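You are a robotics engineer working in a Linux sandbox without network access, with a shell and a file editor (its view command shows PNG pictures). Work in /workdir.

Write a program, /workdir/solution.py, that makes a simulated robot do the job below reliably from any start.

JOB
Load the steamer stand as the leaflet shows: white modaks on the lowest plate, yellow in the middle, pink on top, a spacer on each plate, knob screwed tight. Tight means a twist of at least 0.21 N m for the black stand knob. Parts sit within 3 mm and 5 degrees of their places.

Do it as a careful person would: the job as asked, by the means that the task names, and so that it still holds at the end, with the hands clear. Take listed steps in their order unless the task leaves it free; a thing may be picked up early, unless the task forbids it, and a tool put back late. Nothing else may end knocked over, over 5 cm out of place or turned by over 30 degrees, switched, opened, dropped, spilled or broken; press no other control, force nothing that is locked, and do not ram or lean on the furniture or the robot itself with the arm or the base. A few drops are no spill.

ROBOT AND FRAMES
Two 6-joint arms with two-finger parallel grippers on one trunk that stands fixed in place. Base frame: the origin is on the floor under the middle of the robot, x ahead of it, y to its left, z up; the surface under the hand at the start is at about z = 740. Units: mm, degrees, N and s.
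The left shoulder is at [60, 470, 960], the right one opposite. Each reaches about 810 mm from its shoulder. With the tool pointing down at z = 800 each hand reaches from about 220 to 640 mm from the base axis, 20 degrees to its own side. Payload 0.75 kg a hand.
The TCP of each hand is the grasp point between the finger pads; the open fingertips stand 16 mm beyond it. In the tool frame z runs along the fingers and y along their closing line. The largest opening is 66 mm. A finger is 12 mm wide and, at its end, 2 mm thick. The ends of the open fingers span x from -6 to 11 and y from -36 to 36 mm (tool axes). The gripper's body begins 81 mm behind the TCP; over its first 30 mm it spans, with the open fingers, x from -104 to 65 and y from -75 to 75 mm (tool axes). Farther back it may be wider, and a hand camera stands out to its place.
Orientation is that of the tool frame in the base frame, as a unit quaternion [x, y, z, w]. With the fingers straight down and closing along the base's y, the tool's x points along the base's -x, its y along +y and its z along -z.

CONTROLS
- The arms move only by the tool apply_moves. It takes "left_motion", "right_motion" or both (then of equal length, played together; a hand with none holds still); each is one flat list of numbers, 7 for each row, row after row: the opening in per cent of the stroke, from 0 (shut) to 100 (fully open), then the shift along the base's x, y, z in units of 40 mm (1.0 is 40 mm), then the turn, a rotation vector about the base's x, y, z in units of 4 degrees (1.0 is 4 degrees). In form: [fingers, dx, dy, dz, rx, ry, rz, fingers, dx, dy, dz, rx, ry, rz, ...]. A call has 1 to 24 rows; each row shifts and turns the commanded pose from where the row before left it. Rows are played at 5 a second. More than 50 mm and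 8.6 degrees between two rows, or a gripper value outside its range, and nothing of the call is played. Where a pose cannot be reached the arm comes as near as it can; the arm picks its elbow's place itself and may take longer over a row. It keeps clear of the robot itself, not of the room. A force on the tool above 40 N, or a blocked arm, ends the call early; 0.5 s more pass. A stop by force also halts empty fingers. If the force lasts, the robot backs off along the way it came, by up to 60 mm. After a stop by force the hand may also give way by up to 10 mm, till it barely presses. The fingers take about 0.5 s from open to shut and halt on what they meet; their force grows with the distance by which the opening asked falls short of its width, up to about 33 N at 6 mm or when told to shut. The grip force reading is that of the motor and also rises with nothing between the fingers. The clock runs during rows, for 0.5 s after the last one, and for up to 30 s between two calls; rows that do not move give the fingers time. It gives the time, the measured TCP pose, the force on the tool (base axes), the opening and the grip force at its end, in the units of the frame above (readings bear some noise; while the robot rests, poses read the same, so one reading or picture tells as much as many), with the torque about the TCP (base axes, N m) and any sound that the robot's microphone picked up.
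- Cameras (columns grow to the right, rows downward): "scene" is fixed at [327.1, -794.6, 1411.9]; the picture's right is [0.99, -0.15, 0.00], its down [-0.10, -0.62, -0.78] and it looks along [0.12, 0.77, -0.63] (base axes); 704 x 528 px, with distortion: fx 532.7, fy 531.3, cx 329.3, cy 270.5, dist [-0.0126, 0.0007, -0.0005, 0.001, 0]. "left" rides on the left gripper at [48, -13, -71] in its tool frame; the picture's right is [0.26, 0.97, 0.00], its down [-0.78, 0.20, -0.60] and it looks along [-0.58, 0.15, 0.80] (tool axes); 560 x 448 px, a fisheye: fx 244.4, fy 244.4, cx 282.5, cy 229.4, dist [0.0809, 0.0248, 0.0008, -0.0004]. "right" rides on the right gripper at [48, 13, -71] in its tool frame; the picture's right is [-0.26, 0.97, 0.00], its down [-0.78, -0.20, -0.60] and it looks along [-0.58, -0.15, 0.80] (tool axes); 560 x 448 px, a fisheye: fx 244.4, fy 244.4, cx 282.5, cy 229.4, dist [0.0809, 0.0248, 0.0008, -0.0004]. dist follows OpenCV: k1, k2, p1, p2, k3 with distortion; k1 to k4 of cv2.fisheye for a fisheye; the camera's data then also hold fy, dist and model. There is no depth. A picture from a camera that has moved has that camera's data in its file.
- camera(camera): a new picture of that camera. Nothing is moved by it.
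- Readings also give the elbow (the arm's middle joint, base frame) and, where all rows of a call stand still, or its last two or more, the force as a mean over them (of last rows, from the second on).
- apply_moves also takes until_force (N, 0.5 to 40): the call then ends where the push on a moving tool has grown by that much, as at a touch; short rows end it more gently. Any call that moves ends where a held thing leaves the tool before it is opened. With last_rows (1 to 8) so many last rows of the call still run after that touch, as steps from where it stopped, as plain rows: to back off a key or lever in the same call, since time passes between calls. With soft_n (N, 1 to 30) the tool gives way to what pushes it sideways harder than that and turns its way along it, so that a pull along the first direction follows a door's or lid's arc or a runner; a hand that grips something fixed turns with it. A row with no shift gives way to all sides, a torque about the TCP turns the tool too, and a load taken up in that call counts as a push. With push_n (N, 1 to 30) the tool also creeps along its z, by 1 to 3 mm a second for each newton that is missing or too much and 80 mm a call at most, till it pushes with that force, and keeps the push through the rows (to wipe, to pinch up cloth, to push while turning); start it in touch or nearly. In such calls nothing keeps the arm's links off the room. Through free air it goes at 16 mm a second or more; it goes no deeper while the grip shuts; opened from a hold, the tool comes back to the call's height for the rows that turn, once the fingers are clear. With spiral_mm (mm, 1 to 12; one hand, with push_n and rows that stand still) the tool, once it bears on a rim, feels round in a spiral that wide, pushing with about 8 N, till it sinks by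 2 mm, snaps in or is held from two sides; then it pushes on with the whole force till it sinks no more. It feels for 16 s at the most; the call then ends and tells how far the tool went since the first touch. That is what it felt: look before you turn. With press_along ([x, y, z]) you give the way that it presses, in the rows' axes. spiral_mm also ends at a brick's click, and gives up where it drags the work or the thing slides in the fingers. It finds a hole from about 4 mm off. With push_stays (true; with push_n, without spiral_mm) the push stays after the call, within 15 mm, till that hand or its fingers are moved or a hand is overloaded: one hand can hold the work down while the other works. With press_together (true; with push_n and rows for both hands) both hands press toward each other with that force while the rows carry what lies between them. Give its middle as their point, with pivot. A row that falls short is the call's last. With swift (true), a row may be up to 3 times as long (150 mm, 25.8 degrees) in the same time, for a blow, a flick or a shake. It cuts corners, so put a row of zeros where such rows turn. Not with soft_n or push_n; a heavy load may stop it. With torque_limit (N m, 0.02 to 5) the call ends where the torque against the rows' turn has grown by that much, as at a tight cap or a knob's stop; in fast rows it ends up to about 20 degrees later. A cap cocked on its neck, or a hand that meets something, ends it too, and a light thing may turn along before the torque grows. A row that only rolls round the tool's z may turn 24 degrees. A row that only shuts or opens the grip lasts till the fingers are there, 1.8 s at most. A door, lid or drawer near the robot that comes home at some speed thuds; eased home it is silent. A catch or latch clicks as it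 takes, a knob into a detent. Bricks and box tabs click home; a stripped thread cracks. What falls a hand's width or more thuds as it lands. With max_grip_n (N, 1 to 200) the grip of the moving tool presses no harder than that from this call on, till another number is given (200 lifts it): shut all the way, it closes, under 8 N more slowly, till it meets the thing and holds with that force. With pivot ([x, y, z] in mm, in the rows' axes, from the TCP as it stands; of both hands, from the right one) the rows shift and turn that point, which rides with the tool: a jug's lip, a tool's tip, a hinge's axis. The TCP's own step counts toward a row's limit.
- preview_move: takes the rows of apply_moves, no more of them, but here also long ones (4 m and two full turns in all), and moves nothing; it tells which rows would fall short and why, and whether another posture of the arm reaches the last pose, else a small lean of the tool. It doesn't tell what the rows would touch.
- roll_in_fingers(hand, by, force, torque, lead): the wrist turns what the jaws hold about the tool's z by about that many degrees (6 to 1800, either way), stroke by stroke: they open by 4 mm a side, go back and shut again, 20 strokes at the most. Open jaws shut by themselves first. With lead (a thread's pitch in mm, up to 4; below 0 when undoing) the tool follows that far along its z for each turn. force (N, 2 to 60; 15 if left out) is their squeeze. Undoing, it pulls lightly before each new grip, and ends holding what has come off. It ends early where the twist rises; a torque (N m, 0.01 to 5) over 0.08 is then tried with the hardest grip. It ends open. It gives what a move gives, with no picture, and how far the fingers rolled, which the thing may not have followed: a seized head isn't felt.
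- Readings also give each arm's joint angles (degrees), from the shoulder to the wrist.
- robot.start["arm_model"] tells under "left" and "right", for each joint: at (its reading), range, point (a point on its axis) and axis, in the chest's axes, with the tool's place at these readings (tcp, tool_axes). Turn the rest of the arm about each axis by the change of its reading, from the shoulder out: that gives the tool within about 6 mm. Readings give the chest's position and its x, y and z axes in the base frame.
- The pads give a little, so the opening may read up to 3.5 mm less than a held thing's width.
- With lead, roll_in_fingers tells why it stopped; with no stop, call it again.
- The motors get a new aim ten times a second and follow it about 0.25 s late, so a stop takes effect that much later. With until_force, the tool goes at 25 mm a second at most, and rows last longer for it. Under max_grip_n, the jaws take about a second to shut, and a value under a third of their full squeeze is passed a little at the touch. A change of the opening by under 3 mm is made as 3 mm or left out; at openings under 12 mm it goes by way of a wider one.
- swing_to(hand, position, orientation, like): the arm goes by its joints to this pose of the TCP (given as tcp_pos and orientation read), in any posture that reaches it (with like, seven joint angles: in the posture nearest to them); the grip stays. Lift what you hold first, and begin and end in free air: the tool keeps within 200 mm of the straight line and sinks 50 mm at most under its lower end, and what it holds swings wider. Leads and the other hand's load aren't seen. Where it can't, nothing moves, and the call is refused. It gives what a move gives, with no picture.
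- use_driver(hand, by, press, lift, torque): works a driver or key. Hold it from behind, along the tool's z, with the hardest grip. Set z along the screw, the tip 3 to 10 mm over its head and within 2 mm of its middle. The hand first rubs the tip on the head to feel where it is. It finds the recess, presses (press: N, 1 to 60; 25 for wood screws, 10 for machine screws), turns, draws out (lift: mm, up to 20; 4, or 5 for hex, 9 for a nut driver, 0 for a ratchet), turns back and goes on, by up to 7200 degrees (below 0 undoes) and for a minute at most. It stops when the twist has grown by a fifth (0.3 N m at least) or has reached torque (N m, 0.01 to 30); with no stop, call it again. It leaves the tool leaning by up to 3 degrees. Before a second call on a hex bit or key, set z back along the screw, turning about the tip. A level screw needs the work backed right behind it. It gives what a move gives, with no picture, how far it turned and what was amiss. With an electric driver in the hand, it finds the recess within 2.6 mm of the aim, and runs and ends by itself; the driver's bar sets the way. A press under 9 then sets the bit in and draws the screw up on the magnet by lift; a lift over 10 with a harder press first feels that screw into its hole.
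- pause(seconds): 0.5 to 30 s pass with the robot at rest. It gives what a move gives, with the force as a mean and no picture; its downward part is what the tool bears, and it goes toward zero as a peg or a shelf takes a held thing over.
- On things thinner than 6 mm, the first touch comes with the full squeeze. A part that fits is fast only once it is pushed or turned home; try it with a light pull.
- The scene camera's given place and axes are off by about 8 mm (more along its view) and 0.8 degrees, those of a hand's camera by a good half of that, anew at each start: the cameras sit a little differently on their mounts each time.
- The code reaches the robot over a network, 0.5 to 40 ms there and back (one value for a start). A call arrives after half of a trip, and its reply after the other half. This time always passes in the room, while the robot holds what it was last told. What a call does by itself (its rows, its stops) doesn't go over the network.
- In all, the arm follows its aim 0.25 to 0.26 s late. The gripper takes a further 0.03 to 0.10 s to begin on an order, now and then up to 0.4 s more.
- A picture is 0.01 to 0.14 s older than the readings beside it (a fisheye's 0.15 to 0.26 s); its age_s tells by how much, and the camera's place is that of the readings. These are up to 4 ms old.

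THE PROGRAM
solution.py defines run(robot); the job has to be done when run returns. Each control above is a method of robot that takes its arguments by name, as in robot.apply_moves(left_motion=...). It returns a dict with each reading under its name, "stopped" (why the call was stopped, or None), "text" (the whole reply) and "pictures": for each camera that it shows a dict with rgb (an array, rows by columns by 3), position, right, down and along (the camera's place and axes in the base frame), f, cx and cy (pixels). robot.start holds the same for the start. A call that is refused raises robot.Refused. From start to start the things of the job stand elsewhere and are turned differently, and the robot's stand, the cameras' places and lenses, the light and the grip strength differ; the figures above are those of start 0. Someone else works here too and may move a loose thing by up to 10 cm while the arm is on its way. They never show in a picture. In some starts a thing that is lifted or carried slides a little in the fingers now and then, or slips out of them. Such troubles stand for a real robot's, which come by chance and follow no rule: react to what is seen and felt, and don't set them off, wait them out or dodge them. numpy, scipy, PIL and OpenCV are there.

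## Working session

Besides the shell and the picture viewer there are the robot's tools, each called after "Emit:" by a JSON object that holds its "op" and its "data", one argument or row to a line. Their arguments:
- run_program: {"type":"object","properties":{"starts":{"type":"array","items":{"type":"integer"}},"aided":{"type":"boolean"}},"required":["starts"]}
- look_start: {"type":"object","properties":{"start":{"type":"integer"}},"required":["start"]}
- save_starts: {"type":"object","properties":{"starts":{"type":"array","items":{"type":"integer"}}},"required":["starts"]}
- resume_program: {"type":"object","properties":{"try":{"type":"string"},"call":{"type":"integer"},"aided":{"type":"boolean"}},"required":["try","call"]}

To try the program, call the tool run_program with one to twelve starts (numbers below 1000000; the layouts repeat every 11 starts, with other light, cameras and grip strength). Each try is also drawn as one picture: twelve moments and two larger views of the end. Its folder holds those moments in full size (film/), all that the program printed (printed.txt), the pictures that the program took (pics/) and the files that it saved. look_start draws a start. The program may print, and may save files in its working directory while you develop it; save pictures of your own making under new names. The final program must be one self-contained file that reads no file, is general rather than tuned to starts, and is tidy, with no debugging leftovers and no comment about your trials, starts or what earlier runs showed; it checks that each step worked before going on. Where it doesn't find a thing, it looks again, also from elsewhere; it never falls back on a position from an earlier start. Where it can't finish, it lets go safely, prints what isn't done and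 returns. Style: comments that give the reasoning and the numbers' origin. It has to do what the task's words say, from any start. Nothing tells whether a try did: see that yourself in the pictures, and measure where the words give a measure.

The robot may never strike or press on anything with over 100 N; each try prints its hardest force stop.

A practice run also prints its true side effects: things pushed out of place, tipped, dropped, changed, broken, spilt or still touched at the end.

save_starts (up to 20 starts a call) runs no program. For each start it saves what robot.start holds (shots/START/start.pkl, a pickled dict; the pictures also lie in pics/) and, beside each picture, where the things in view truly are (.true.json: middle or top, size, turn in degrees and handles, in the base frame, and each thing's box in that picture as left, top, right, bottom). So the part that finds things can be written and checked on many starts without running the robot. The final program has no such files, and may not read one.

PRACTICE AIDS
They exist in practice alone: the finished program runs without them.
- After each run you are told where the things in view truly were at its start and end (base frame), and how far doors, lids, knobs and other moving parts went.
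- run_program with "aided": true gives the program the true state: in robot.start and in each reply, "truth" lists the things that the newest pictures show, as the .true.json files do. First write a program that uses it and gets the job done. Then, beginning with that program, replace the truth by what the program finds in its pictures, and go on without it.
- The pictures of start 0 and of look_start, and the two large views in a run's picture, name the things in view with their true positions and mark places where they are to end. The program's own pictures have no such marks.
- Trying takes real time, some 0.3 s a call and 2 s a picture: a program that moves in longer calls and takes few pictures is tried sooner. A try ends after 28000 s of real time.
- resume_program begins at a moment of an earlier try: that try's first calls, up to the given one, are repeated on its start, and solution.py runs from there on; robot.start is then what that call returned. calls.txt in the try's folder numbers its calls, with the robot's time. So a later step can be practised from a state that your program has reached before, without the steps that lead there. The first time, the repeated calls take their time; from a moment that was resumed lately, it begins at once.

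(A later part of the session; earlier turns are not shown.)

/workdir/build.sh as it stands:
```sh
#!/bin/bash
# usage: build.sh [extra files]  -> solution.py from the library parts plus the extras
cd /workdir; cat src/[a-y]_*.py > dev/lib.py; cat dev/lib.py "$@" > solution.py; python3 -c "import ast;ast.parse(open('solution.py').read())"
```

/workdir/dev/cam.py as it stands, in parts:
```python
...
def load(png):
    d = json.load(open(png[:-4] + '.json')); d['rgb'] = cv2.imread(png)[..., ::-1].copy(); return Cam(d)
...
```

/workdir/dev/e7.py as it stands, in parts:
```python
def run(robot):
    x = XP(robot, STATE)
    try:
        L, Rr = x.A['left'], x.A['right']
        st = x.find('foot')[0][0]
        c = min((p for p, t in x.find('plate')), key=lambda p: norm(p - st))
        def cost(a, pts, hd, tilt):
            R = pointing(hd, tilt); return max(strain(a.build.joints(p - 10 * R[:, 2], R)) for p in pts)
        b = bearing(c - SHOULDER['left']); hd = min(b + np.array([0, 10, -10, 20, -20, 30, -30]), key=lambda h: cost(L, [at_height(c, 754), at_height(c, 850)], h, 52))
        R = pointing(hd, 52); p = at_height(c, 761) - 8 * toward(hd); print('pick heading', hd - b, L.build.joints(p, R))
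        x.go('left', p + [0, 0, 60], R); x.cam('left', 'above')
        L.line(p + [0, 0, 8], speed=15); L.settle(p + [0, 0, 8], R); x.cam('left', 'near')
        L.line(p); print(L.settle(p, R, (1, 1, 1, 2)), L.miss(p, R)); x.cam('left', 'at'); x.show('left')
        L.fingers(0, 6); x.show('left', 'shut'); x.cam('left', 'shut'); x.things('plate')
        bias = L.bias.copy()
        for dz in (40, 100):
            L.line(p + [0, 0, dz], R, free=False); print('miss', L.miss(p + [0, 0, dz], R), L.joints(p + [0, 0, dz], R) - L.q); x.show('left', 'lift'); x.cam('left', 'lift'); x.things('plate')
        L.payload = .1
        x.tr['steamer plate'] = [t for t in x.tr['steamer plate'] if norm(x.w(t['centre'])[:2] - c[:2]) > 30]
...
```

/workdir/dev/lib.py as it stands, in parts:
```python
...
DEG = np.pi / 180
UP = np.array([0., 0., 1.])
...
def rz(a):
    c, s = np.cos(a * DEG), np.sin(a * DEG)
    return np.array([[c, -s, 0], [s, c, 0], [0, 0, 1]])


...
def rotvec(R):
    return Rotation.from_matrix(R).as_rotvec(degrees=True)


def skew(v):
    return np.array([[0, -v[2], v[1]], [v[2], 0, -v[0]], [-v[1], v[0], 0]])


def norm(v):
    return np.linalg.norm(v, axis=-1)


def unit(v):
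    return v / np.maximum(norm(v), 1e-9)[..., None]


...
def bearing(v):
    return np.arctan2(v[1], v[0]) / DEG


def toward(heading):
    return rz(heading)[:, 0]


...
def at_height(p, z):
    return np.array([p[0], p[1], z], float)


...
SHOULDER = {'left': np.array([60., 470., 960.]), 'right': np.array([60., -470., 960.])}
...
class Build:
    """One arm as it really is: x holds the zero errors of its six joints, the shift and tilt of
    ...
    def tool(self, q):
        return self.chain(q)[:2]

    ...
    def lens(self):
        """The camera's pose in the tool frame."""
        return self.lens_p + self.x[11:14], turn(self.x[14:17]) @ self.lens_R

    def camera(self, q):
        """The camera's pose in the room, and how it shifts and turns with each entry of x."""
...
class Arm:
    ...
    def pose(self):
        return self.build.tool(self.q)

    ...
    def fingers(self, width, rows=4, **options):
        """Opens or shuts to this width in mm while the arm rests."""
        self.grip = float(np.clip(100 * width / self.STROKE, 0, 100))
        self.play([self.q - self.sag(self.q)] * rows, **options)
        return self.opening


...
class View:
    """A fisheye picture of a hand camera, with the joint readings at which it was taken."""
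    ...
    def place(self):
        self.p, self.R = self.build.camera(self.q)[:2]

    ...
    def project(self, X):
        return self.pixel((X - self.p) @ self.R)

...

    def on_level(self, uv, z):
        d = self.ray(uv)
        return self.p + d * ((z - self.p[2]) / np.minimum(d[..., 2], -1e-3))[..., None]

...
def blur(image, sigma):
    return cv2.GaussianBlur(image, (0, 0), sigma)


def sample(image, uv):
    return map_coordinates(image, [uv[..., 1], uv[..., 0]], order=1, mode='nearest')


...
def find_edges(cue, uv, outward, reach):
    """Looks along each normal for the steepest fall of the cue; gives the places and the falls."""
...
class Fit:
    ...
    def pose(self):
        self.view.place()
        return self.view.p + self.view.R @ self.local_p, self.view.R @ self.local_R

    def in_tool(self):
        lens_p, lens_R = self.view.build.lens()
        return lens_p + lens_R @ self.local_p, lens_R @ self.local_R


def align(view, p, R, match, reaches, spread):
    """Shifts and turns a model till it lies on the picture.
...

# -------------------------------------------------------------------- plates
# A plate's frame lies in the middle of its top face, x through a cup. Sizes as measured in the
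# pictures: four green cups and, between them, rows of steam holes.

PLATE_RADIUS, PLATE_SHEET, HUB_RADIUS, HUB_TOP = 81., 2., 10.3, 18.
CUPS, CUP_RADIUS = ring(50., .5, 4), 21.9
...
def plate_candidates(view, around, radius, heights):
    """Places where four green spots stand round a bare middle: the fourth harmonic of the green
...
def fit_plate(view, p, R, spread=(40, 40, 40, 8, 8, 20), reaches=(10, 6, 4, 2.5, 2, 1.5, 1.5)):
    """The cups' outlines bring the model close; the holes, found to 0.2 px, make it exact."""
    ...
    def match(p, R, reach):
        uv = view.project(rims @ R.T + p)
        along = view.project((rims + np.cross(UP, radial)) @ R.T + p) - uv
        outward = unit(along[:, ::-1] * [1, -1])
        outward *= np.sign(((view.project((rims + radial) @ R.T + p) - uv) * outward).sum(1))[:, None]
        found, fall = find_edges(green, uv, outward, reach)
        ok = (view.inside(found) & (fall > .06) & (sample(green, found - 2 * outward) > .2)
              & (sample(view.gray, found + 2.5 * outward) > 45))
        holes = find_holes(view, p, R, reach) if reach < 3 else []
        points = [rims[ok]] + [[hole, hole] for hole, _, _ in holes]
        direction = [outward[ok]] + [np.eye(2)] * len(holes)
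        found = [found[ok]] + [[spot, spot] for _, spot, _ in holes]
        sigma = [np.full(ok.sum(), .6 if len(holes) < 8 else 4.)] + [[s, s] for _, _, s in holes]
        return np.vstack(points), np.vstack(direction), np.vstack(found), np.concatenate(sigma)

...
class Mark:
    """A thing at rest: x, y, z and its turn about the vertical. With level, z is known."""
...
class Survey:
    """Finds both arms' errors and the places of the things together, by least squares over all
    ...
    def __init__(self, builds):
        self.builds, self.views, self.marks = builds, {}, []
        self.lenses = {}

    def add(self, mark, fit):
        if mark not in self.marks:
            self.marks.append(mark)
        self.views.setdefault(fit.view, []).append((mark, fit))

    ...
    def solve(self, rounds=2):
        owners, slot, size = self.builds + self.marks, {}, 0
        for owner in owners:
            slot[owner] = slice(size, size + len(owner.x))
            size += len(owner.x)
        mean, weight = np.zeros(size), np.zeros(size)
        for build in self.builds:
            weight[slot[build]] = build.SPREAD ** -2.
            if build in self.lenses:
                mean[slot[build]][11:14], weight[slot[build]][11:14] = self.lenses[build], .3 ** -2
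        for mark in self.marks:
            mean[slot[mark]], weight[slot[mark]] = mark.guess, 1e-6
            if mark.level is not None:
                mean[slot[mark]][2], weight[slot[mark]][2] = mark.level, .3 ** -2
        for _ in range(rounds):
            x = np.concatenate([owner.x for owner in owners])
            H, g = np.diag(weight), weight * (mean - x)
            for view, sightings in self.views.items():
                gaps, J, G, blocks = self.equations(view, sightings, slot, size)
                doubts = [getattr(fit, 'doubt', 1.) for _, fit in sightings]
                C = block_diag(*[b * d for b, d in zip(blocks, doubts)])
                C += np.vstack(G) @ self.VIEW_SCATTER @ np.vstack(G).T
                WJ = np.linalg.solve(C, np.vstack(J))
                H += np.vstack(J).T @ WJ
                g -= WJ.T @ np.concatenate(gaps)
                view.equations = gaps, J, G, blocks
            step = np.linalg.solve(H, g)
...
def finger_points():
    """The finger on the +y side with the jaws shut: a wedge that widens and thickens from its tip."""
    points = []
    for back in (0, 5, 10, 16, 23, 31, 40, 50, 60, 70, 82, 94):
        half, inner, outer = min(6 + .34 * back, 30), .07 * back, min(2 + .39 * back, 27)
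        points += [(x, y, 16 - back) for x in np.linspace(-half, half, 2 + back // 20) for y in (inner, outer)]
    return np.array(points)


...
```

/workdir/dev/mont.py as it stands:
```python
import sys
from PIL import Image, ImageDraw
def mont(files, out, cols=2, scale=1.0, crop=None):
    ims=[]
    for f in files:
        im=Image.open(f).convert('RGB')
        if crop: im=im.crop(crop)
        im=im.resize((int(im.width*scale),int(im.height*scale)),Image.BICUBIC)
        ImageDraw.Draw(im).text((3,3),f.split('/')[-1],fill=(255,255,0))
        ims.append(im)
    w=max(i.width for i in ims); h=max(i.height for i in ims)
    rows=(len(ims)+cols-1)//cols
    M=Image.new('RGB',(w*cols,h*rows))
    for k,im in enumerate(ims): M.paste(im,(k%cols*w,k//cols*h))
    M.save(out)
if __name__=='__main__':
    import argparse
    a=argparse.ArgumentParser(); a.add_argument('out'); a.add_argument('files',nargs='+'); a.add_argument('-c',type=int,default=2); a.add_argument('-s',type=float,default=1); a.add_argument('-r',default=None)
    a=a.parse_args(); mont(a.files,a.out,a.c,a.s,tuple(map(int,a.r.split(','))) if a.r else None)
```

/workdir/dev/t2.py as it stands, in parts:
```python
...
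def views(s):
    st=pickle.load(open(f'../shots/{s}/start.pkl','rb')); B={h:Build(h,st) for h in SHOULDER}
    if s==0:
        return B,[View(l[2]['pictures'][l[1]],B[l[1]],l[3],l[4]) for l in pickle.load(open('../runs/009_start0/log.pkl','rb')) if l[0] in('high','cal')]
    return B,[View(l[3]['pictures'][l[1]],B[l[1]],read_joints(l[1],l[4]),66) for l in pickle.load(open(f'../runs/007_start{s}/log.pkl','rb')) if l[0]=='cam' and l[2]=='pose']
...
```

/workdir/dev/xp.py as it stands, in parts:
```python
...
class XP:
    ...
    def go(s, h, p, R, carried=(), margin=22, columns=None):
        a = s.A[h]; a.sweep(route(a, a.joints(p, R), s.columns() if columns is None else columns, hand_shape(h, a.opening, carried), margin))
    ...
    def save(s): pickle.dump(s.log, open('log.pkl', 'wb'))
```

View /workdir/v/m.png

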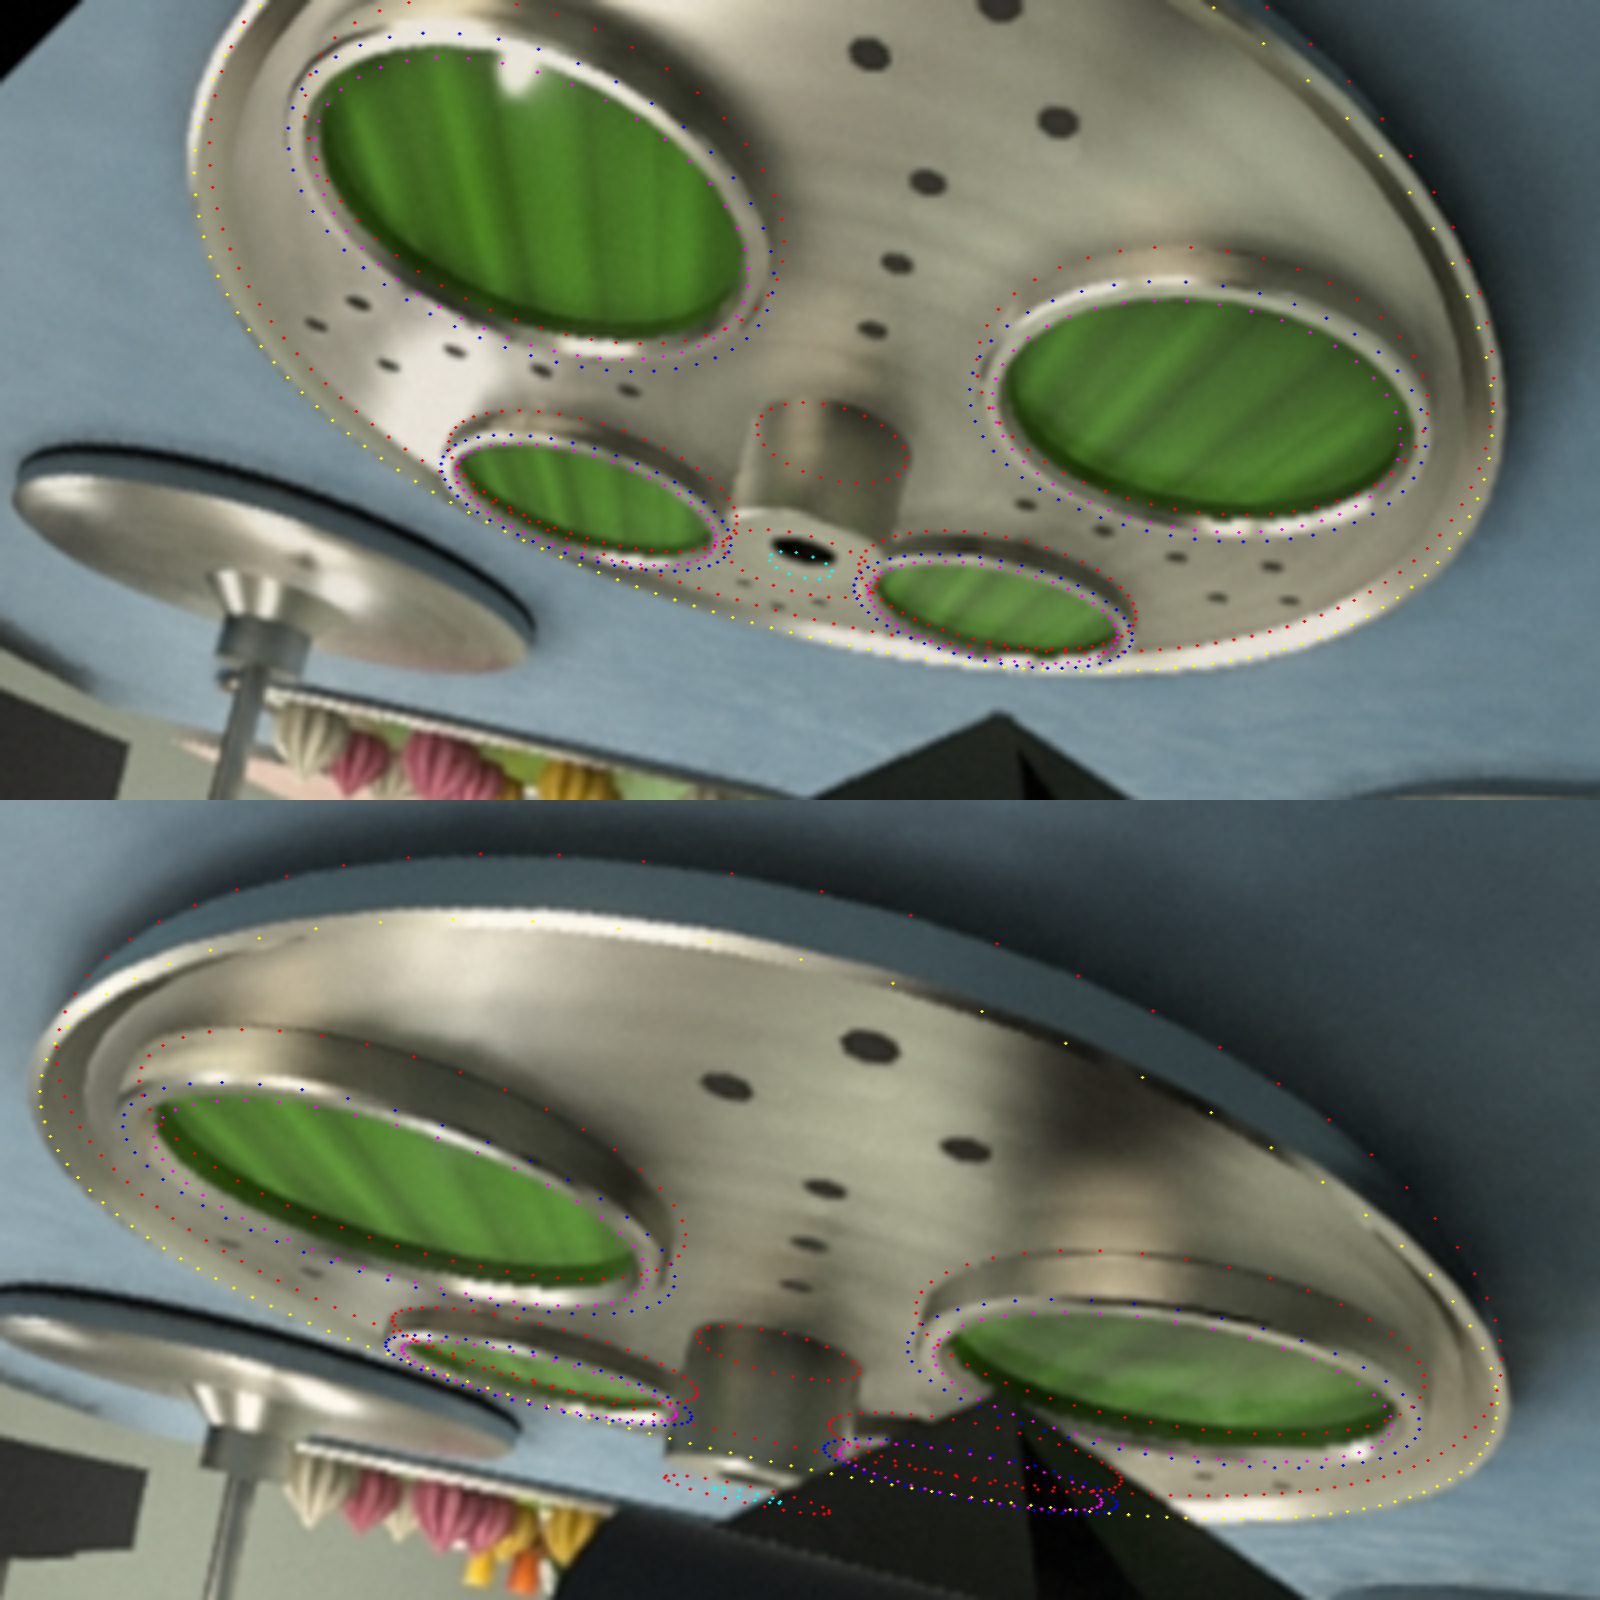

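```bash
cd /workdir && cat dev/t2.py && python3 - <<'E'
s=open('src/c_view.py').read()
s=s.replace('''

# -------------------------------------------------------------------- plates''','''

# ------------------------------------------------------------------- fingers
# Three edges of the finger on the +y side, with the jaws shut, as triangulated from pictures at
# several openings: first point, last point and a direction that leads into the finger.

FINGER_EDGES = np.array([[[8.6, 3.9, 13], [13.5, 13.6, -10], [-1, 0, 0]],
                         [[-2.9, .7, 13], [-11, 3, -10], [.3, 1, 0]],
                         [[0, .45, 16], [6, .45, 16], [0, 1, -.5]]])


def fit_fingers(views):
    """The tool's pose in its own camera. In the mean of several pictures the dark fingers stand
    out against a room that averages to grey."""
    view, gray = views[-1], blur(np.mean([view.gray for view in views], 0), .5)
    share = np.linspace(0, 1, 14)[:, None, None]
    first, last, inward = FINGER_EDGES.transpose(1, 0, 2)
    points, along, inward = (np.vstack([part, part * [1, -1, 1]]) for part in (
        (first + share * (last - first) + [0, view.opening / 2, 0]).reshape(-1, 3),
        np.tile(unit(last - first), (len(share), 1)), np.tile(inward, (len(share), 1))))

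    def match(p, R, reach):
        uv, outward = view.edge(points @ R.T + p, along @ R.T, -inward @ R.T)
        found, fall = find_edges(-gray, uv, outward, reach)
        ok = fall > 15
        return points[ok], outward[ok], found[ok], np.full(ok.sum(), .4)

    p, R = view.build.tool(view.q)
    outward = view.edge(points @ R.T + p, along @ R.T, -inward @ R.T)[1]
    shifts = np.array(list(itertools.product(np.arange(-14, 14.1, 1.75), repeat=3)))
    uv = view.project(points @ R.T + p + shifts[:, None])
    contrast = np.minimum(sample(gray, uv + 3 * outward) - sample(gray, uv - 3 * outward), 50).mean(1)
    fit = align(view, p + shifts[contrast.argmax()], R, match, (5, 3, 2, 1.5), (8, 8, 8, .5, .5, .5))
    return fit if fit and fit.good > .6 * len(points) else None


# -------------------------------------------------------------------- plates''')
s=s.replace('''    def on_level(self, uv, z):''','''    def edge(self, points, along, out):
        """Pixels of points on an edge, and the edge's normals in the picture on the side of out."""
        uv = self.project(points)
        normal = unit((self.project(points + .1 * along) - uv)[:, ::-1] * [1, -1])
        return uv, normal * np.sign(((self.project(points + .1 * out) - uv) * normal).sum(1))[:, None]

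    def on_level(self, uv, z):''')
s=s.replace('''        uv = view.project(rims @ R.T + p)
        along = view.project((rims + np.cross(UP, radial)) @ R.T + p) - uv
        outward = unit(along[:, ::-1] * [1, -1])
        outward *= np.sign(((view.project((rims + radial) @ R.T + p) - uv) * outward).sum(1))[:, None]
''','''        uv, outward = view.edge(rims @ R.T + p, np.cross(UP, radial) @ R.T, radial @ R.T)
''')
open('src/c_view.py','w').write(s)
E
./build.sh && cat > dev/t14.py <<'E'
import pickle, sys, time
sys.path.insert(0,'/workdir/dev')
from lib import *
np.set_printoptions(precision=2, suppress=True, linewidth=200)
for run,n in (('009_start0',0),('007_start6',6),('007_start8',8)):
    log=pickle.load(open(f'/workdir/runs/{run}/log.pkl','rb')); start=pickle.load(open(f'/workdir/shots/{n}/start.pkl','rb'))
    for h in SHOULDER:
        b=Build(h,start)
        E=[e for e in log if e[1]==h][:10]
        V=[View(e[2]['pictures'][h],b,e[3] if len(e)>4 else np.zeros(6),65.9) for e in E]
        for part in (V[:4],V[4:],V):
            t=time.time(); f=fit_fingers(part)
            if f is None: print('none'); continue
            p,R=f.in_tool(); print(run,h,p,rotvec(R),'tip',p+R@[3,0,16]-[3,0,16],f.good,f.tried,'%.2f'%(time.time()-t))
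E
python3 dev/t14.py
```

```text
from lib import *
import pickle,time
np.set_printoptions(precision=2, suppress=True, linewidth=200)
def views(s):
    st=pickle.load(open(f'../shots/{s}/start.pkl','rb')); B={h:Build(h,st) for h in SHOULDER}
    if s==0:
        return B,[View(l[2]['pictures'][l[1]],B[l[1]],l[3],l[4]) for l in pickle.load(open('../runs/009_start0/log.pkl','rb')) if l[0] in('high','cal')]
    return B,[View(l[3]['pictures'][l[1]],B[l[1]],read_joints(l[1],l[4]),66) for l in pickle.load(open(f'../runs/007_start{s}/log.pkl','rb')) if l[0]=='cam' and l[2]=='pose']
def calib(s,step=1):
    B,V=views(s); S=Survey(list(B.values())); marks=[]
    for v in V[::step]:
        v.place()
        c=plate_candidates(v,np.array([550,200.]),450,[742] if sum(vv.build is v.build for vv in S.views)>2 else [712,742,772])
        for f in (fit_plate(v,*x) for x in c):
            if not f or f.sharp<12: continue
            p,R=f.pose(); m=[m for m in marks if norm(m.p[:2]-p[:2])<80]
            if not m: m=[Mark(p,bearing(R[:,0]),742,True)]; marks+=m
            S.add(m[0],f)
        if S.views: S.solve(2)
    S.solve(3)
    return B,V,S,marks
if __name__=='__main__':
  for s in (0,6,8):
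    B,V,S,marks=calib(s); rec=[]
    pickle.dump(({h:B[h].x for h in B},[m.x for m in marks]),open(f'calx{s}.pkl','wb'))
    print(s,'chi',np.percentile([f.chi for L in S.views.values() for m,f in L],[25,50,75,90,99]))
    for v,L in S.views.items():
        for m,f in L:
            p,R=f.pose(); uv=v.project(HOLES@R.T+p); size=3*244/norm(HOLES@R.T+p-v.p)
            spots=(blur(v.gray,2.2)-blur(v.gray,.9))/(blur(v.gray,3)+10)
            for g,sz in zip(uv,size):
                if not v.inside(g,6): continue
                u,w=np.round(g).astype(int)-2; j,i=np.unravel_index(spots[w:w+5,u:u+5].argmax(),(5,5)); u+=i; w+=j; near=spots[w-1:w+2,u-1:u+2]; gray=v.gray[w-3:w+4,u-3:u+4]
                if gray.min()<.25*gray.max() or gray.max()<50: continue
                e=np.array([u+peak_offset(*near[1]),w+peak_offset(*near[:,1])])-g
                rec.append((v.build.side=='left',sz,near[1,1],norm(e)))
    rec=np.array(rec)
    for side in (1,0):
      r=rec[rec[:,0]==side]
      for lo,hi in ((0,.005),(.005,.01),(.01,.015),(.015,.02),(.02,.03),(.03,.05),(.05,1)):
        k=(r[:,2]>=lo)&(r[:,2]<hi)
        if k.sum(): print('  ',side,lo,hi,k.sum(),'size',np.median(r[k,1]).round(1),'err pct',np.percentile(r[k,3],[50,75,90]))
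009_start0 left [0.45 4.83 6.57] [0.12 0.52 0.25] tip [0.6  4.81 6.54] 80 80 0.09
009_start0 left [0.46 4.86 6.57] [0.11 0.51 0.28] tip [0.6  4.84 6.55] 78 78 0.05
009_start0 left [0.45 4.85 6.58] [0.11 0.53 0.26] tip [0.6  4.83 6.55] 79 79 0.05
009_start0 right [-2.36 -0.86  8.19] [-0.16  0.06 -0.47] tip [-2.34 -0.84  8.18] 79 79 0.05
009_start0 right [-2.36 -0.83  8.15] [-0.2   0.04 -0.47] tip [-2.35 -0.8   8.15] 76 76 0.06
009_start0 right [-2.36 -0.84  8.16] [-0.18  0.05 -0.46] tip [-2.35 -0.81  8.16] 78 78 0.06Traceback (most recent call last):
  File "/workdir/dev/t14.py", line 10, in <module>
    V=[View(e[2]['pictures'][h],b,e[3] if len(e)>4 else np.zeros(6),65.9) for e in E]
            ~~~~^^^^^^^^^^^^
IndexError: only integers, slices (`:`), ellipsis (`...`), numpy.newaxis (`None`) and integer or boolean arrays are valid indices
```

```bash
cd /workdir && python3 - <<'E'
s=open('src/d_survey.py').read()
s=s.replace("        self.lenses = {}\n","        self.fingers = {}\n")
s=s.replace('''            if build in self.lenses:
                mean[slot[build]][11:14], weight[slot[build]][11:14] = self.lenses[build], .3 ** -2
''','')
s=s.replace('''            for view, sightings in self.views.items():
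                gaps, J, G, blocks = self.equations''','''            for build, fit in self.fingers.items():
                p, R = fit.in_tool()
                J = np.zeros((6, size))
                J[:, slot[build]][:, 11:17] = np.block([[np.eye(3), -skew(p - build.lens()[0]) * DEG],
                                                        [np.zeros((3, 3)), np.eye(3)]])
                WJ = J / np.array([[.3], [.3], [.4], [.5], [.5], [.25]]) ** 2
                H += J.T @ WJ
                g -= WJ.T @ np.r_[p, rotvec(R)]
            for view, sightings in self.views.items():
                gaps, J, G, blocks = self.equations''')
open('src/d_survey.py','w').write(s)
s=open('src/c_view.py').read()
s=s.replace("PLATE_RADIUS, PLATE_SHEET, HUB_RADIUS, HUB_TOP = 81., 2., 10.3, 18.","PLATE_RADIUS, PLATE_SHEET, HUB_RADIUS, HUB_TOP = 81., 4., 10.3, 16.")
open('src/c_view.py','w').write(s)
s=open('src/e_plan.py').read()
s=s.replace('''        half, inner, outer = min(6 + .34 * back, 30), .07 * back, min(2 + .39 * back, 27)
        points += [(x, y, 16 - back) for x in np.linspace(-half, half, 2 + back // 20) for y in (inner, outer)]''','''        across = np.linspace(max(-2.5 - .35 * back, -30), 9 + .22 * back, 2 + back // 20)
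        points += [(x, y, 16 - back) for x in across for y in (.1 * back, min(2.5 + .42 * back, 27))]''')
open('src/e_plan.py','w').write(s)
s=open('dev/xp.py').read()
s=s.replace("742","744").replace("[712, 744, 772]","[714, 744, 774]")
open('dev/xp.py','w').write(s)
E
./build.sh && cat > dev/mkstate.py <<'E'
import pickle, base64, sys
sys.path.insert(0,'/workdir/dev')
from lib import *
np.set_printoptions(precision=2, suppress=True, linewidth=200)
log=pickle.load(open('/workdir/runs/009_start0/log.pkl','rb')); start=pickle.load(open('/workdir/shots/0/start.pkl','rb'))
tr={}
for e in log:
    t=e[2].get('truth',[]); t=t if isinstance(t,list) else sum(t.values(),[])
    for x in t:
        L=tr.setdefault(x['name'],[]); k=[i for i,y in enumerate(L) if norm(np.array(y['centre'])-x['centre'])<15]
        if k: L[k[0]]=x
        else: L.append(x)
tr['steamer stand foot']=tr['steamer stand foot'][-1:]
B={h:Build(h,start) for h in SHOULDER}; S=Survey(list(B.values())); marks=[]
V=[View(l[2]['pictures'][l[1]],B[l[1]],l[3],l[4]) for l in log if l[0] in('high','cal')]
for h in B: S.fingers[B[h]]=fit_fingers([v for v in V if v.build is B[h]][:4])
for v in V:
    v.place()
    c=plate_candidates(v,np.array([550,200.]),450,[744] if sum(vv.build is v.build for vv in S.views)>2 else [714,744,774])
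    for f in (fit_plate(v,*x) for x in c):
        if not f or f.sharp<16: continue
        p,R=f.pose(); m=[m for m in marks if norm(m.p[:2]-p[:2])<80]
        if not m: m=[Mark(p,bearing(R[:,0]),744,True)]; marks+=m
        S.add(m[0],f)
    if S.views: S.solve(2)
S.solve(3); print('chi',np.percentile([f.chi for L in S.views.values() for m,f in L],[25,50,75,90,99]))
T=np.array([min((t['centre'] for t in tr['steamer plate']),key=lambda c:norm(m.p-c)) for m in marks])[:,:2]; M=np.array([m.p[:2] for m in marks])
a,b=T-T.mean(0),M-M.mean(0); ang=np.degrees(np.arctan2((a[:,0]*b[:,1]-a[:,1]*b[:,0]).sum(),(a*b).sum()))
st={'tr':tr,'gauge':(ang,np.r_[M.mean(0),0]-rz(ang)@np.r_[T.mean(0),0])}; print(st['gauge'],[m.x for m in marks])
for h,b in B.items():
    print(h,b.x,S.fingers[b].in_tool()[0],rotvec(S.fingers[b].in_tool()[1]))
    st[h]=dict(build=b.__dict__,grip=100.,payload=0.,bias=np.zeros(6),command=None)
open('/workdir/dev/st9.py','w').write('STATE = %r\n'%base64.b64encode(pickle.dumps(st)))
E
python3 dev/mkstate.py && python3 - <<'E'
s=open('/workdir/dev/e7.py').read()
s=s.replace("p = at_height(c, 761) - 8 * toward(hd)","p = at_height(c, 763) - 2 * toward(hd)").replace("x.go('left', p + [0, 0, 60], R);","L.fingers(38); x.go('left', p + [0, 0, 60], R);").replace("p - 10 * R[:, 2]","p")
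open('/workdir/dev/e7.py','w').write(s)
E
./build.sh dev/xp.py dev/st9.py dev/e7.py
```

```text
chi [0.34 0.81 1.82 2.67 4.67]
(np.float64(0.9321450652914115), array([-1.77, -0.42,  0.  ])) [array([672.9 , 386.54, 744.02,  10.73]), array([688.1 , 139.78, 743.97, -39.04]), array([430.83, 153.75, 744.01, -32.11])]
left [ 1.31  0.16 -0.09 -0.9   3.68  1.7   2.57  0.4  -0.82  0.08 -0.09 -0.14 -4.91 -6.09 -0.08 -0.3  -0.18] [-0.04  0.17  0.21] [0.04 0.22 0.07]
right [ 0.67  0.16  0.46  0.77 -3.35 -0.3  -2.57 -0.4  -0.2   0.36 -0.21  1.74  1.43 -8.15  0.1   0.34  0.37] [-0.05  0.11  0.31] [-0.06  0.4  -0.1 ]
```

Emit:
{"op": "resume_program", "data": {
  "try": "009_start0",
  "call": 80,
  "aided": true
}}

```text
start 0: the program ran to its end; ended at 310 s after 86 calls; force stops 0; side effects: mo plate1 is still touched; picture: runs/011_start0/film.png
truly, at the start (base frame, mm): steamer stand foot middle [551.0, -63.0, 840.0], turned -96.0 degrees; steamer plate middle [435.0, 147.0, 750.0], turned -78.0 degrees; brass spacer middle [369.0, 281.0, 756.0], turned -13.0 degrees; white modak middle [387.0, -437.0, 764.0], turned 1.0 degrees; white modak middle [345.0, -300.0, 764.0], turned -73.0 degrees; white modak middle [551.0, -236.0, 764.0], turned -100.0 degrees; white modak middle [573.0, -305.0, 764.0], turned -63.0 degrees; steamer plate middle [692.0, 129.0, 750.0], turned -85.0 degrees; brass spacer middle [506.0, 394.0, 756.0], turned 106.0 degrees; yellow modak middle [594.0, -374.0, 764.0], turned -26.0 degrees; yellow modak middle [504.0, -326.0, 764.0], turned -174.0 degrees; yellow modak middle [456.0, -416.0, 764.0], turned 112.0 degrees; yellow modak middle [483.0, -257.0, 764.0], turned 149.0 degrees; steamer plate middle [681.0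, 376.0, 750.0], turned 145.0 degrees; brass spacer middle [302.0, 220.0, 756.0], turned 136.0 degrees; pink modak middle [414.0, -278.0, 764.0], turned 38.0 degrees
truly, at the end (base frame, mm): steamer stand foot middle [355.0, -35.0, 840.0], turned -103.0 degrees; steamer plate middle [357.0, -36.0, 964.0], turned -26.0 degrees; brass spacer middle [369.0, 281.0, 756.0], turned -13.0 degrees; white modak middle [387.0, -437.0, 764.0], turned 1.0 degrees; white modak middle [345.0, -300.0, 764.0], turned -73.0 degrees; white modak middle [551.0, -236.0, 764.0], turned -100.0 degrees; white modak middle [573.0, -305.0, 764.0], turned -63.0 degrees; steamer plate middle [692.0, 129.0, 750.0], turned -85.0 degrees; brass spacer middle [506.0, 394.0, 756.0], turned 106.0 degrees; yellow modak middle [594.0, -374.0, 764.0], turned -26.0 degrees; yellow modak middle [504.0, -326.0, 764.0], turned -174.0 degrees; yellow modak middle [456.0, -416.0, 764.0], turned 112.0 degrees; yellow modak middle [483.0, -257.0, 764.0], turned 149.0 degrees; steamer plate middle [681.0, 376.0, 750.0], turned 145.0 degrees; brass spacer middle [302.0, 220.0, 756.0], turned 136.0 degrees; pink modak middle [414.0, -278.0, 764.0], turned 38.0 degrees
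': -103.0, 'tilt': 0, 'foot_top_z': [740.0, 940.0]}
       steamer plate [351.8  -32.67 953.  ] {'size': [162.0, 162.0, 20.0], 'yaw': -26.0, 'tilt': 12, 'foot_top_z': [925.0, 981.0]}
       steamer plate [688.04 139.82 750.  ] {'size': [162.0, 162.0, 20.0], 'yaw': -85.0, 'tilt': 0, 'foot_top_z': [740.0, 760.0]}
       steamer plate [673.02 386.61 750.  ] {'size': [162.0, 162.0, 20.0], 'yaw': 145.0, 'tilt': 0, 'foot_top_z': [740.0, 760.0]}
   down [ -8.25   1.42 -19.78   1.21   1.59  -0.24]
 left tcp [359.54 -33.25 960.7 ] tilt 54.0 q [-72.29  26.39  87.6   62.91  37.71 -88.7 ] F [-0.4, 4.4, 7.2] M [0.11, 0.01, -0.06] open 20.5 32.5 t 287.0 []
       steamer stand foot [353.75 -29.64 840.  ] {'size': [140.0, 140.0, 200.0], 'yaw': -103.0, 'tilt': 0, 'foot_top_z': [740.0, 940.0]}
       steamer plate [357.8  -32.57 945.  ] {'size': [162.0, 162.0, 20.0], 'yaw': -27.0, 'tilt': 23, 'foot_top_z': [904.0, 987.0]}
       steamer plate [688.04 139.82 750.  ] {'size': [162.0, 162.0, 20.0], 'yaw': -85.0, 'tilt': 0, 'foot_top_z': [740.0, 760.0]}
       steamer plate [673.02 386.61 750.  ] {'size': [162.0, 162.0, 20.0], 'yaw': 145.0, 'tilt': 0, 'foot_top_z': [740.0, 760.0]}
offset [5, 0] True [-0.11 -0.18  0.14  0.04 -0.3  -0.38]
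       steamer stand foot [353.75 -29.64 840.  ] {'size': [140.0, 140.0, 200.0], 'yaw': -103.0, 'tilt': 0, 'foot_top_z': [740.0, 940.0]}
       steamer plate [355.72 -27.6  954.  ] {'size': [162.0, 162.0, 20.0], 'yaw': -26.0, 'tilt': 25, 'foot_top_z': [910.0, 999.0]}
       steamer plate [688.04 139.82 750.  ] {'size': [162.0, 162.0, 20.0], 'yaw': -85.0, 'tilt': 0, 'foot_top_z': [740.0, 760.0]}
       steamer plate [673.02 386.61 750.  ] {'size': [162.0, 162.0, 20.0], 'yaw': 145.0, 'tilt': 0, 'foot_top_z': [740.0, 760.0]}
   down [ -0.82   3.12 -15.76   1.26   1.16   0.03]
 left tcp [357.28 -31.42 956.69] tilt 53.6 q [-72.31  26.14  88.65  63.11  37.02 -89.34] F [-2.0, -1.3, 7.0] M [0.29, 0.03, 0.12] open 20.5 33.2 t 307.1 []
       steamer stand foot [353.75 -29.64 840.  ] {'size': [140.0, 140.0, 200.0], 'yaw': -103.0, 'tilt': 0, 'foot_top_z': [740.0, 940.0]}
       steamer plate [355.76 -30.6  941.  ] {'size': [162.0, 162.0, 20.0], 'yaw': -27.0, 'tilt': 23, 'foot_top_z': [900.0, 983.0]}
       steamer plate [688.04 139.82 750.  ] {'size': [162.0, 162.0, 20.0], 'yaw': -85.0, 'tilt': 0, 'foot_top_z': [740.0, 760.0]}
       steamer plate [673.02 386.61 750.  ] {'size': [162.0, 162.0, 20.0], 'yaw': 145.0, 'tilt': 0, 'foot_top_z': [740.0, 760.0]}
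```

```bash
cd /workdir && grep -v "plate \[6[78]" runs/011_start0/printed.txt | sed "s/'size': \[[^]]*\], //" | cut -c1-200; ls runs/011_start0/pics | grep png | tr '\n' ' '; python3 dev/mont.py v/m.png $(ls runs/011_start0/pics/*left.png | tail -5 ) $(ls runs/011_start0/pics/*right.png | head -4) -c 3
```

```text
pick heading -30.0 [ -29.2    37.89  117.56 -116.12   33.19  150.22]
True [ 0.31 -0.4   0.27 -0.52 -0.14 -0.38]
 left tcp [429.8  155.92 762.73] tilt 51.5 q [ -29.42   37.65  117.7  -116.32   32.43  149.99] F [-0.2, 1.0, -1.3] M [0.0, -0.03, 0.0] open 38.2 0.0 t 187.9 []
shut left tcp [429.97 155.94 762.92] tilt 51.5 q [ -29.41   37.64  117.71 -116.41   32.49  150.08] F [2.0, -1.5, 0.2] M [0.17, 0.02, 0.05] open 20.9 33.1 t 189.6 []
       steamer plate [429.78 153.62 750.  ] {'yaw': -78.0, 'tilt': 0, 'foot_top_z': [740.0, 760.0]}
miss [ 0.61 -0.71  2.54 -0.43 -0.21  0.12] [ 0.   -0.23  0.07 -0.47  0.26  0.28]
lift left tcp [429.5  156.24 800.46] tilt 51.5 q [ -29.19   31.15  118.87 -108.53   30.72  141.18] F [0.9, -0.9, -3.6] M [0.1, -0.08, 0.07] open 20.9 33.2 t 192.0 []
       steamer plate [429.76 154.62 787.  ] {'yaw': -78.0, 'tilt': 0, 'foot_top_z': [777.0, 798.0]}
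miss [-0.56 -0.62  1.03 -0.06 -0.13 -0.38] [-0.01 -0.09 -0.06  0.33  0.23 -0.04]
lift left tcp [430.67 156.15 861.97] tilt 51.9 q [-29.16  21.33 119.13 -95.19  28.61 124.6 ] F [3.0, -0.6, -2.6] M [-0.05, 0.09, -0.08] open 20.9 32.8 t 194.5 []
       steamer plate [430.76 154.64 849.  ] {'yaw': -78.0, 'tilt': 0, 'foot_top_z': [838.0, 859.0]}
-40 0
-30 0.004678374332142221
-20 0.32111421175008914
0 2.64840371327967
20 0.3032224327113181
30 0.0029126064328021837
40 0
observer [  66.7    15.34  129.25 -135.     36.09  152.46]
       steamer stand foot [353.75 -29.64 840.  ] {'yaw': -103.0, 'tilt': 0, 'foot_top_z': [740.0, 940.0]}
       steamer plate [353.76 -30.64 984.  ] {'yaw': -32.0, 'tilt': 1, 'foot_top_z': [973.0, 995.0]}
STATE over clock 213.2
offset [0, 0] True [ 0.39 -0.14  1.47 -0.41 -0.34 -0.03]
       steamer stand foot [353.75 -29.64 840.  ] {'yaw': -103.0, 'tilt': 0, 'foot_top_z': [740.0, 940.0]}
       steamer plate [352.75 -29.65 955.  ] {'yaw': -31.0, 'tilt': 1, 'foot_top_z': [944.0, 966.0]}
   down [ -2.03   1.49 -18.23   1.09   1.18  -0.08]
 left tcp [353.48 -29.86 959.16] tilt 53.5 q [-72.74  25.55  89.08  62.92  37.63 -89.3 ] F [-3.6, 4.6, 6.4] M [0.21, -0.07, 0.15] open 20.5 32.9 t 221.0 []
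       steamer stand foot [353.75 -29.64 840.  ] {'yaw': -103.0, 'tilt': 0, 'foot_top_z': [740.0, 940.0]}
       steamer plate [354.76 -30.62 946.  ] {'yaw': -27.0, 'tilt': 3, 'foot_top_z': [932.0, 961.0]}
offset [2, 0] True [-0.23 -0.41 -1.04 -0.02 -0.01 -0.07]
       steamer stand foot [353.75 -29.64 840.  ] {'yaw': -103.0, 'tilt': 0, 'foot_top_z': [740.0, 940.0]}
       steamer plate [354.73 -28.62 958.  ] {'yaw': -27.0, 'tilt': 4, 'foot_top_z': [941.0, 974.0]}
   down [ 0.52  1.07 -7.54  0.82  0.32 -0.24]
 left tcp [353.27 -29.55 948.52] tilt 52.6 q [-72.6   26.4   89.37  62.71  37.08 -89.91] F [-1.0, 1.0, 1.2] M [-0.03, 0.01, 0.2] open 20.5 32.6 t 235.7 []
       steamer stand foot [353.75 -29.64 840.  ] {'yaw': -103.0, 'tilt': 0, 'foot_top_z': [740.0, 940.0]}
       steamer plate [353.75 -29.64 930.  ] {'yaw': -26.0, 'tilt': 3, 'foot_top_z': [915.0, 946.0]}
offset [0, 2] False [-0.89  0.42 -0.84 -0.06  0.14 -0.17]
       steamer stand foot [353.75 -29.64 840.  ] {'yaw': -103.0, 'tilt': 0, 'foot_top_z': [740.0, 940.0]}
       steamer plate [353.72 -27.64 953.  ] {'yaw': -26.0, 'tilt': 4, 'foot_top_z': [937.0, 968.0]}
   down [-1.27  2.17 -4.91  0.79  0.03 -0.48]
 left tcp [353.18 -28.67 945.89] tilt 52.4 q [-72.56  26.54  89.54  62.61  37.05 -90.21] F [1.2, -3.1, -0.8] M [-0.18, -0.02, 0.11] open 20.5 32.2 t 256.7 []
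       steamer stand foot [353.75 -29.64 840.  ] {'yaw': -103.0, 'tilt': 0, 'foot_top_z': [740.0, 940.0]}
       steamer plate [353.73 -28.64 928.  ] {'yaw': -26.0, 'tilt': 4, 'foot_top_z': [912.0, 944.0]}
offset [-3.5, 0] True [ 0.15  0.28 -0.33 -0.38 -0.19 -0.01]
       steamer stand foot [353.75 -29.64 840.  ] {'yaw': -103.0, 'tilt': 0, 'foot_top_z': [740.0, 940.0]}
       steamer plate [348.75 -29.72 952.  ] {'yaw': -26.0, 'tilt': 3, 'foot_top_z': [937.0, 967.0]}
   down [ -4.62   6.18 -25.91   1.89   1.9    0.61]
 left tcp [352.3  -34.2  966.79] tilt 54.5 q [-73.    25.23  88.62  63.59  37.36 -89.42] F [0.6, 0.3, 8.7] M [0.07, -0.02, -0.08] open 20.5 32.7 t 277.7 []
       steamer stand foot [353.75 -29.64 840.  ] {'yaw': -103.0, 'tilt': 0, 'foot_top_z': [740.0, 940.0]}
       steamer plate [352.81 -33.65 950.  ] {'yaw': -26.0, 'tilt': 9, 'foot_top_z': [927.0, 974.0]}
offset [0, -3.5] True [-0.29  0.31  0.14  0.08  0.16 -0.11]
       steamer stand foot [353.75 -29.64 840.  ] {'yaw': -103.0, 'tilt': 0, 'foot_top_z': [740.0, 940.0]}
       steamer plate [351.8  -32.67 953.  ] {'yaw': -26.0, 'tilt': 12, 'foot_top_z': [925.0, 981.0]}
   down [ -8.25   1.42 -19.78   1.21   1.59  -0.24]
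 left tcp [359.54 -33.25 960.7 ] tilt 54.0 q [-72.29  26.39  87.6   62.91  37.71 -88.7 ] F [-0.4, 4.4, 7.2] M [0.11, 0.01, -0.06] open 20.5 32.5 t 287.0 []
       steamer stand foot [353.75 -29.64 840.  ] {'yaw': -103.0, 'tilt': 0, 'foot_top_z': [740.0, 940.0]}
       steamer plate [357.8  -32.57 945.  ] {'yaw': -27.0, 'tilt': 23, 'foot_top_z': [904.0, 987.0]}
offset [5, 0] True [-0.11 -0.18  0.14  0.04 -0.3  -0.38]
       steamer stand foot [353.75 -29.64 840.  ] {'yaw': -103.0, 'tilt': 0, 'foot_top_z': [740.0, 940.0]}
       steamer plate [355.72 -27.6  954.  ] {'yaw': -26.0, 'tilt': 25, 'foot_top_z': [910.0, 999.0]}
   down [ -0.82   3.12 -15.76   1.26   1.16   0.03]
 left tcp [357.28 -31.42 956.69] tilt 53.6 q [-72.31  26.14  88.65  63.11  37.02 -89.34] F [-2.0, -1.3, 7.0] M [0.29, 0.03, 0.12] open 20.5 33.2 t 307.1 []
       steamer stand foot [353.75 -29.64 840.  ] {'yaw': -103.0, 'tilt': 0, 'foot_top_z': [740.0, 940.0]}
       steamer plate [355.76 -30.6  941.  ] {'yaw': -27.0, 'tilt': 23, 'foot_top_z': [900.0, 983.0]}
104_scene.png 111_left.png 114_left.png 117_left.png 119_left.png 122_left.png 124_left.png 132_right.png 133_left.png 134_scene.png 137_right.png 139_right.png 147_right.png 149_right.png 162_right.png 164_right.png 176_right.png 178_right.png 182_right.png 184_right.png 196_right.png 198_right.png 
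```

View /workdir/v/m.png

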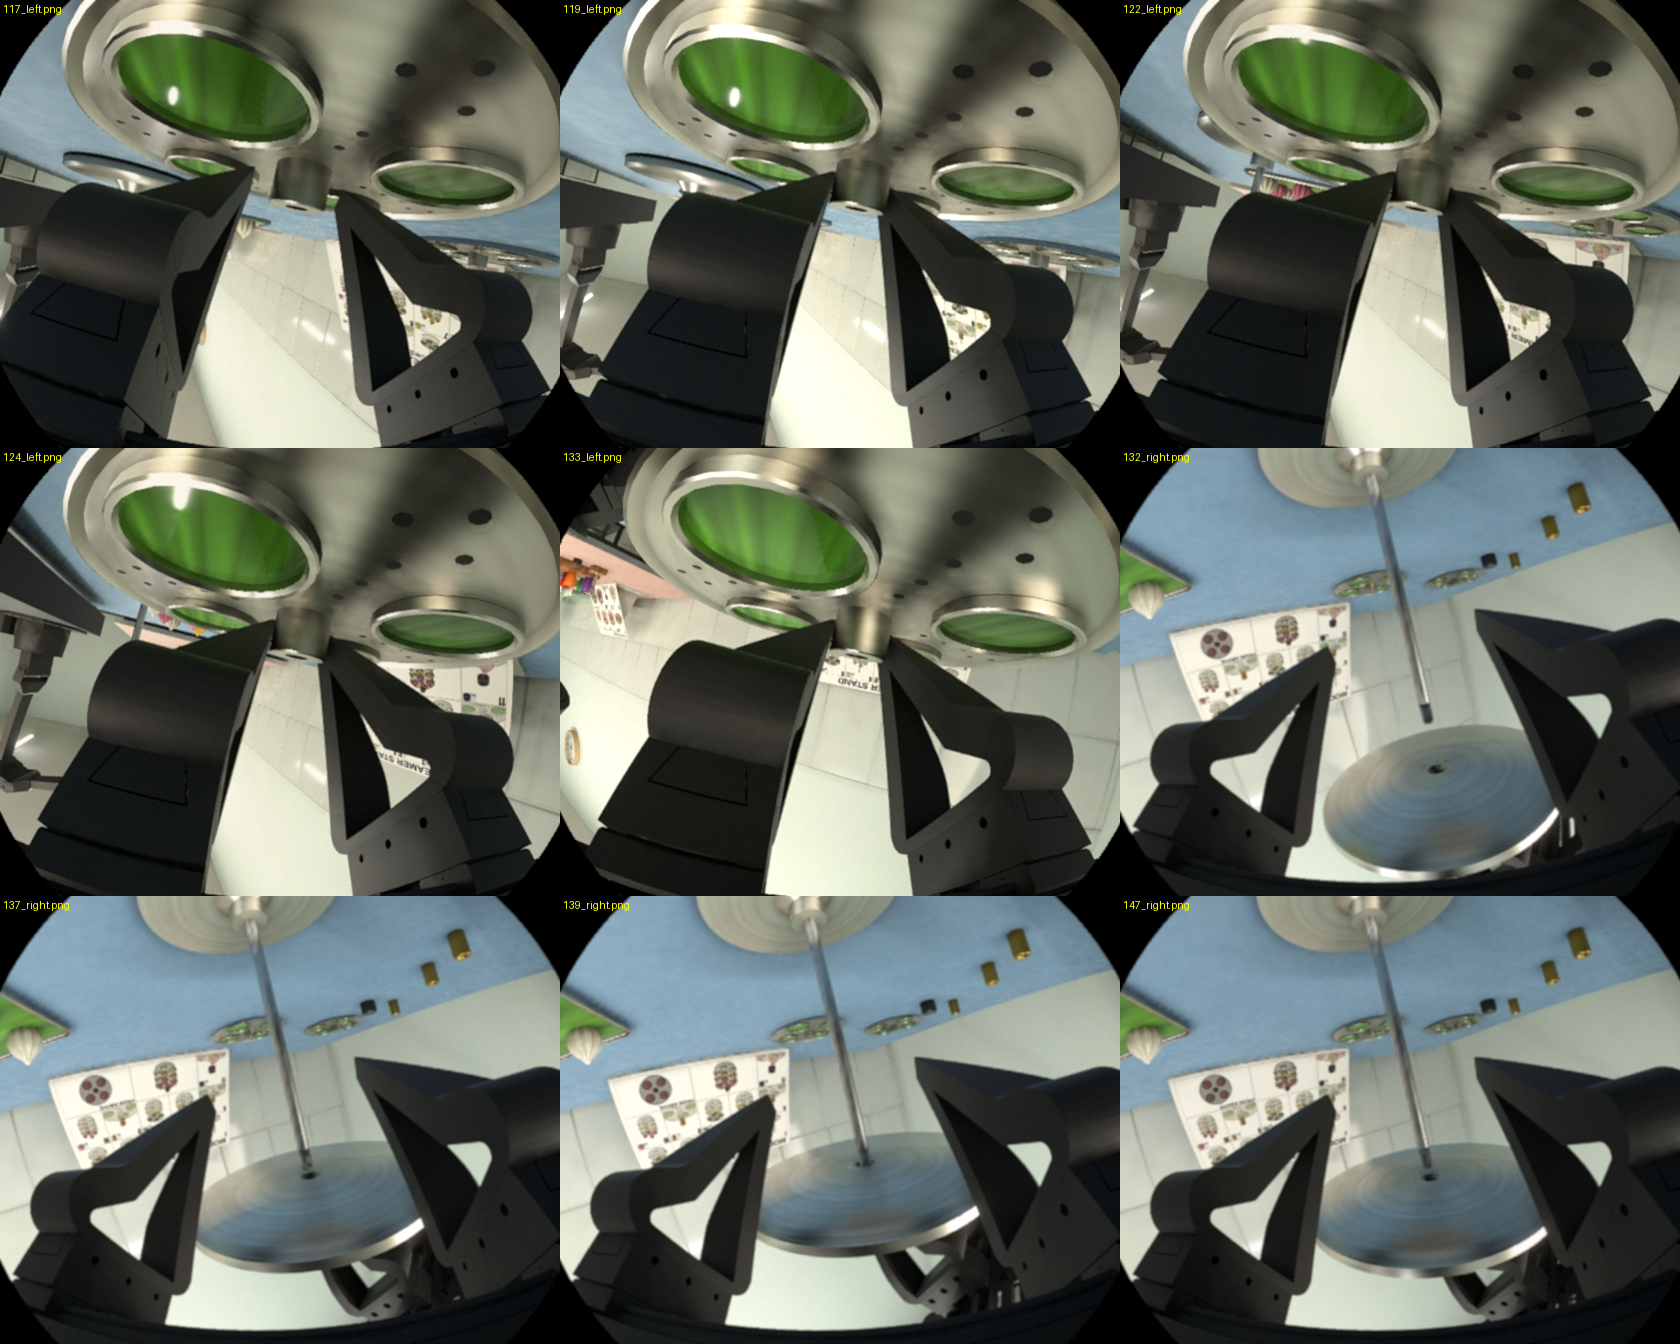

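```bash
cd /workdir && python3 dev/mont.py v/m.png runs/011_start0/pics/{132,137,139,147,149,162,164,176}_right.png -c 4 -s 5 -r 270,245,350,345 && python3 dev/mont.py v/m2.png runs/010_start0/pics/{138,129,108}_left.png  -c 3 -s 6 -r 235,0,325,100 && python3 -c "
from PIL import Image
a=Image.open('/workdir/v/m.png');b=Image.open('/workdir/v/m2.png');c=Image.new('RGB',(1620,a.height+b.height));c.paste(a,(0,0));c.paste(b,(0,a.height));c.save('/workdir/v/m.png')"
```

```text
(no output)
```

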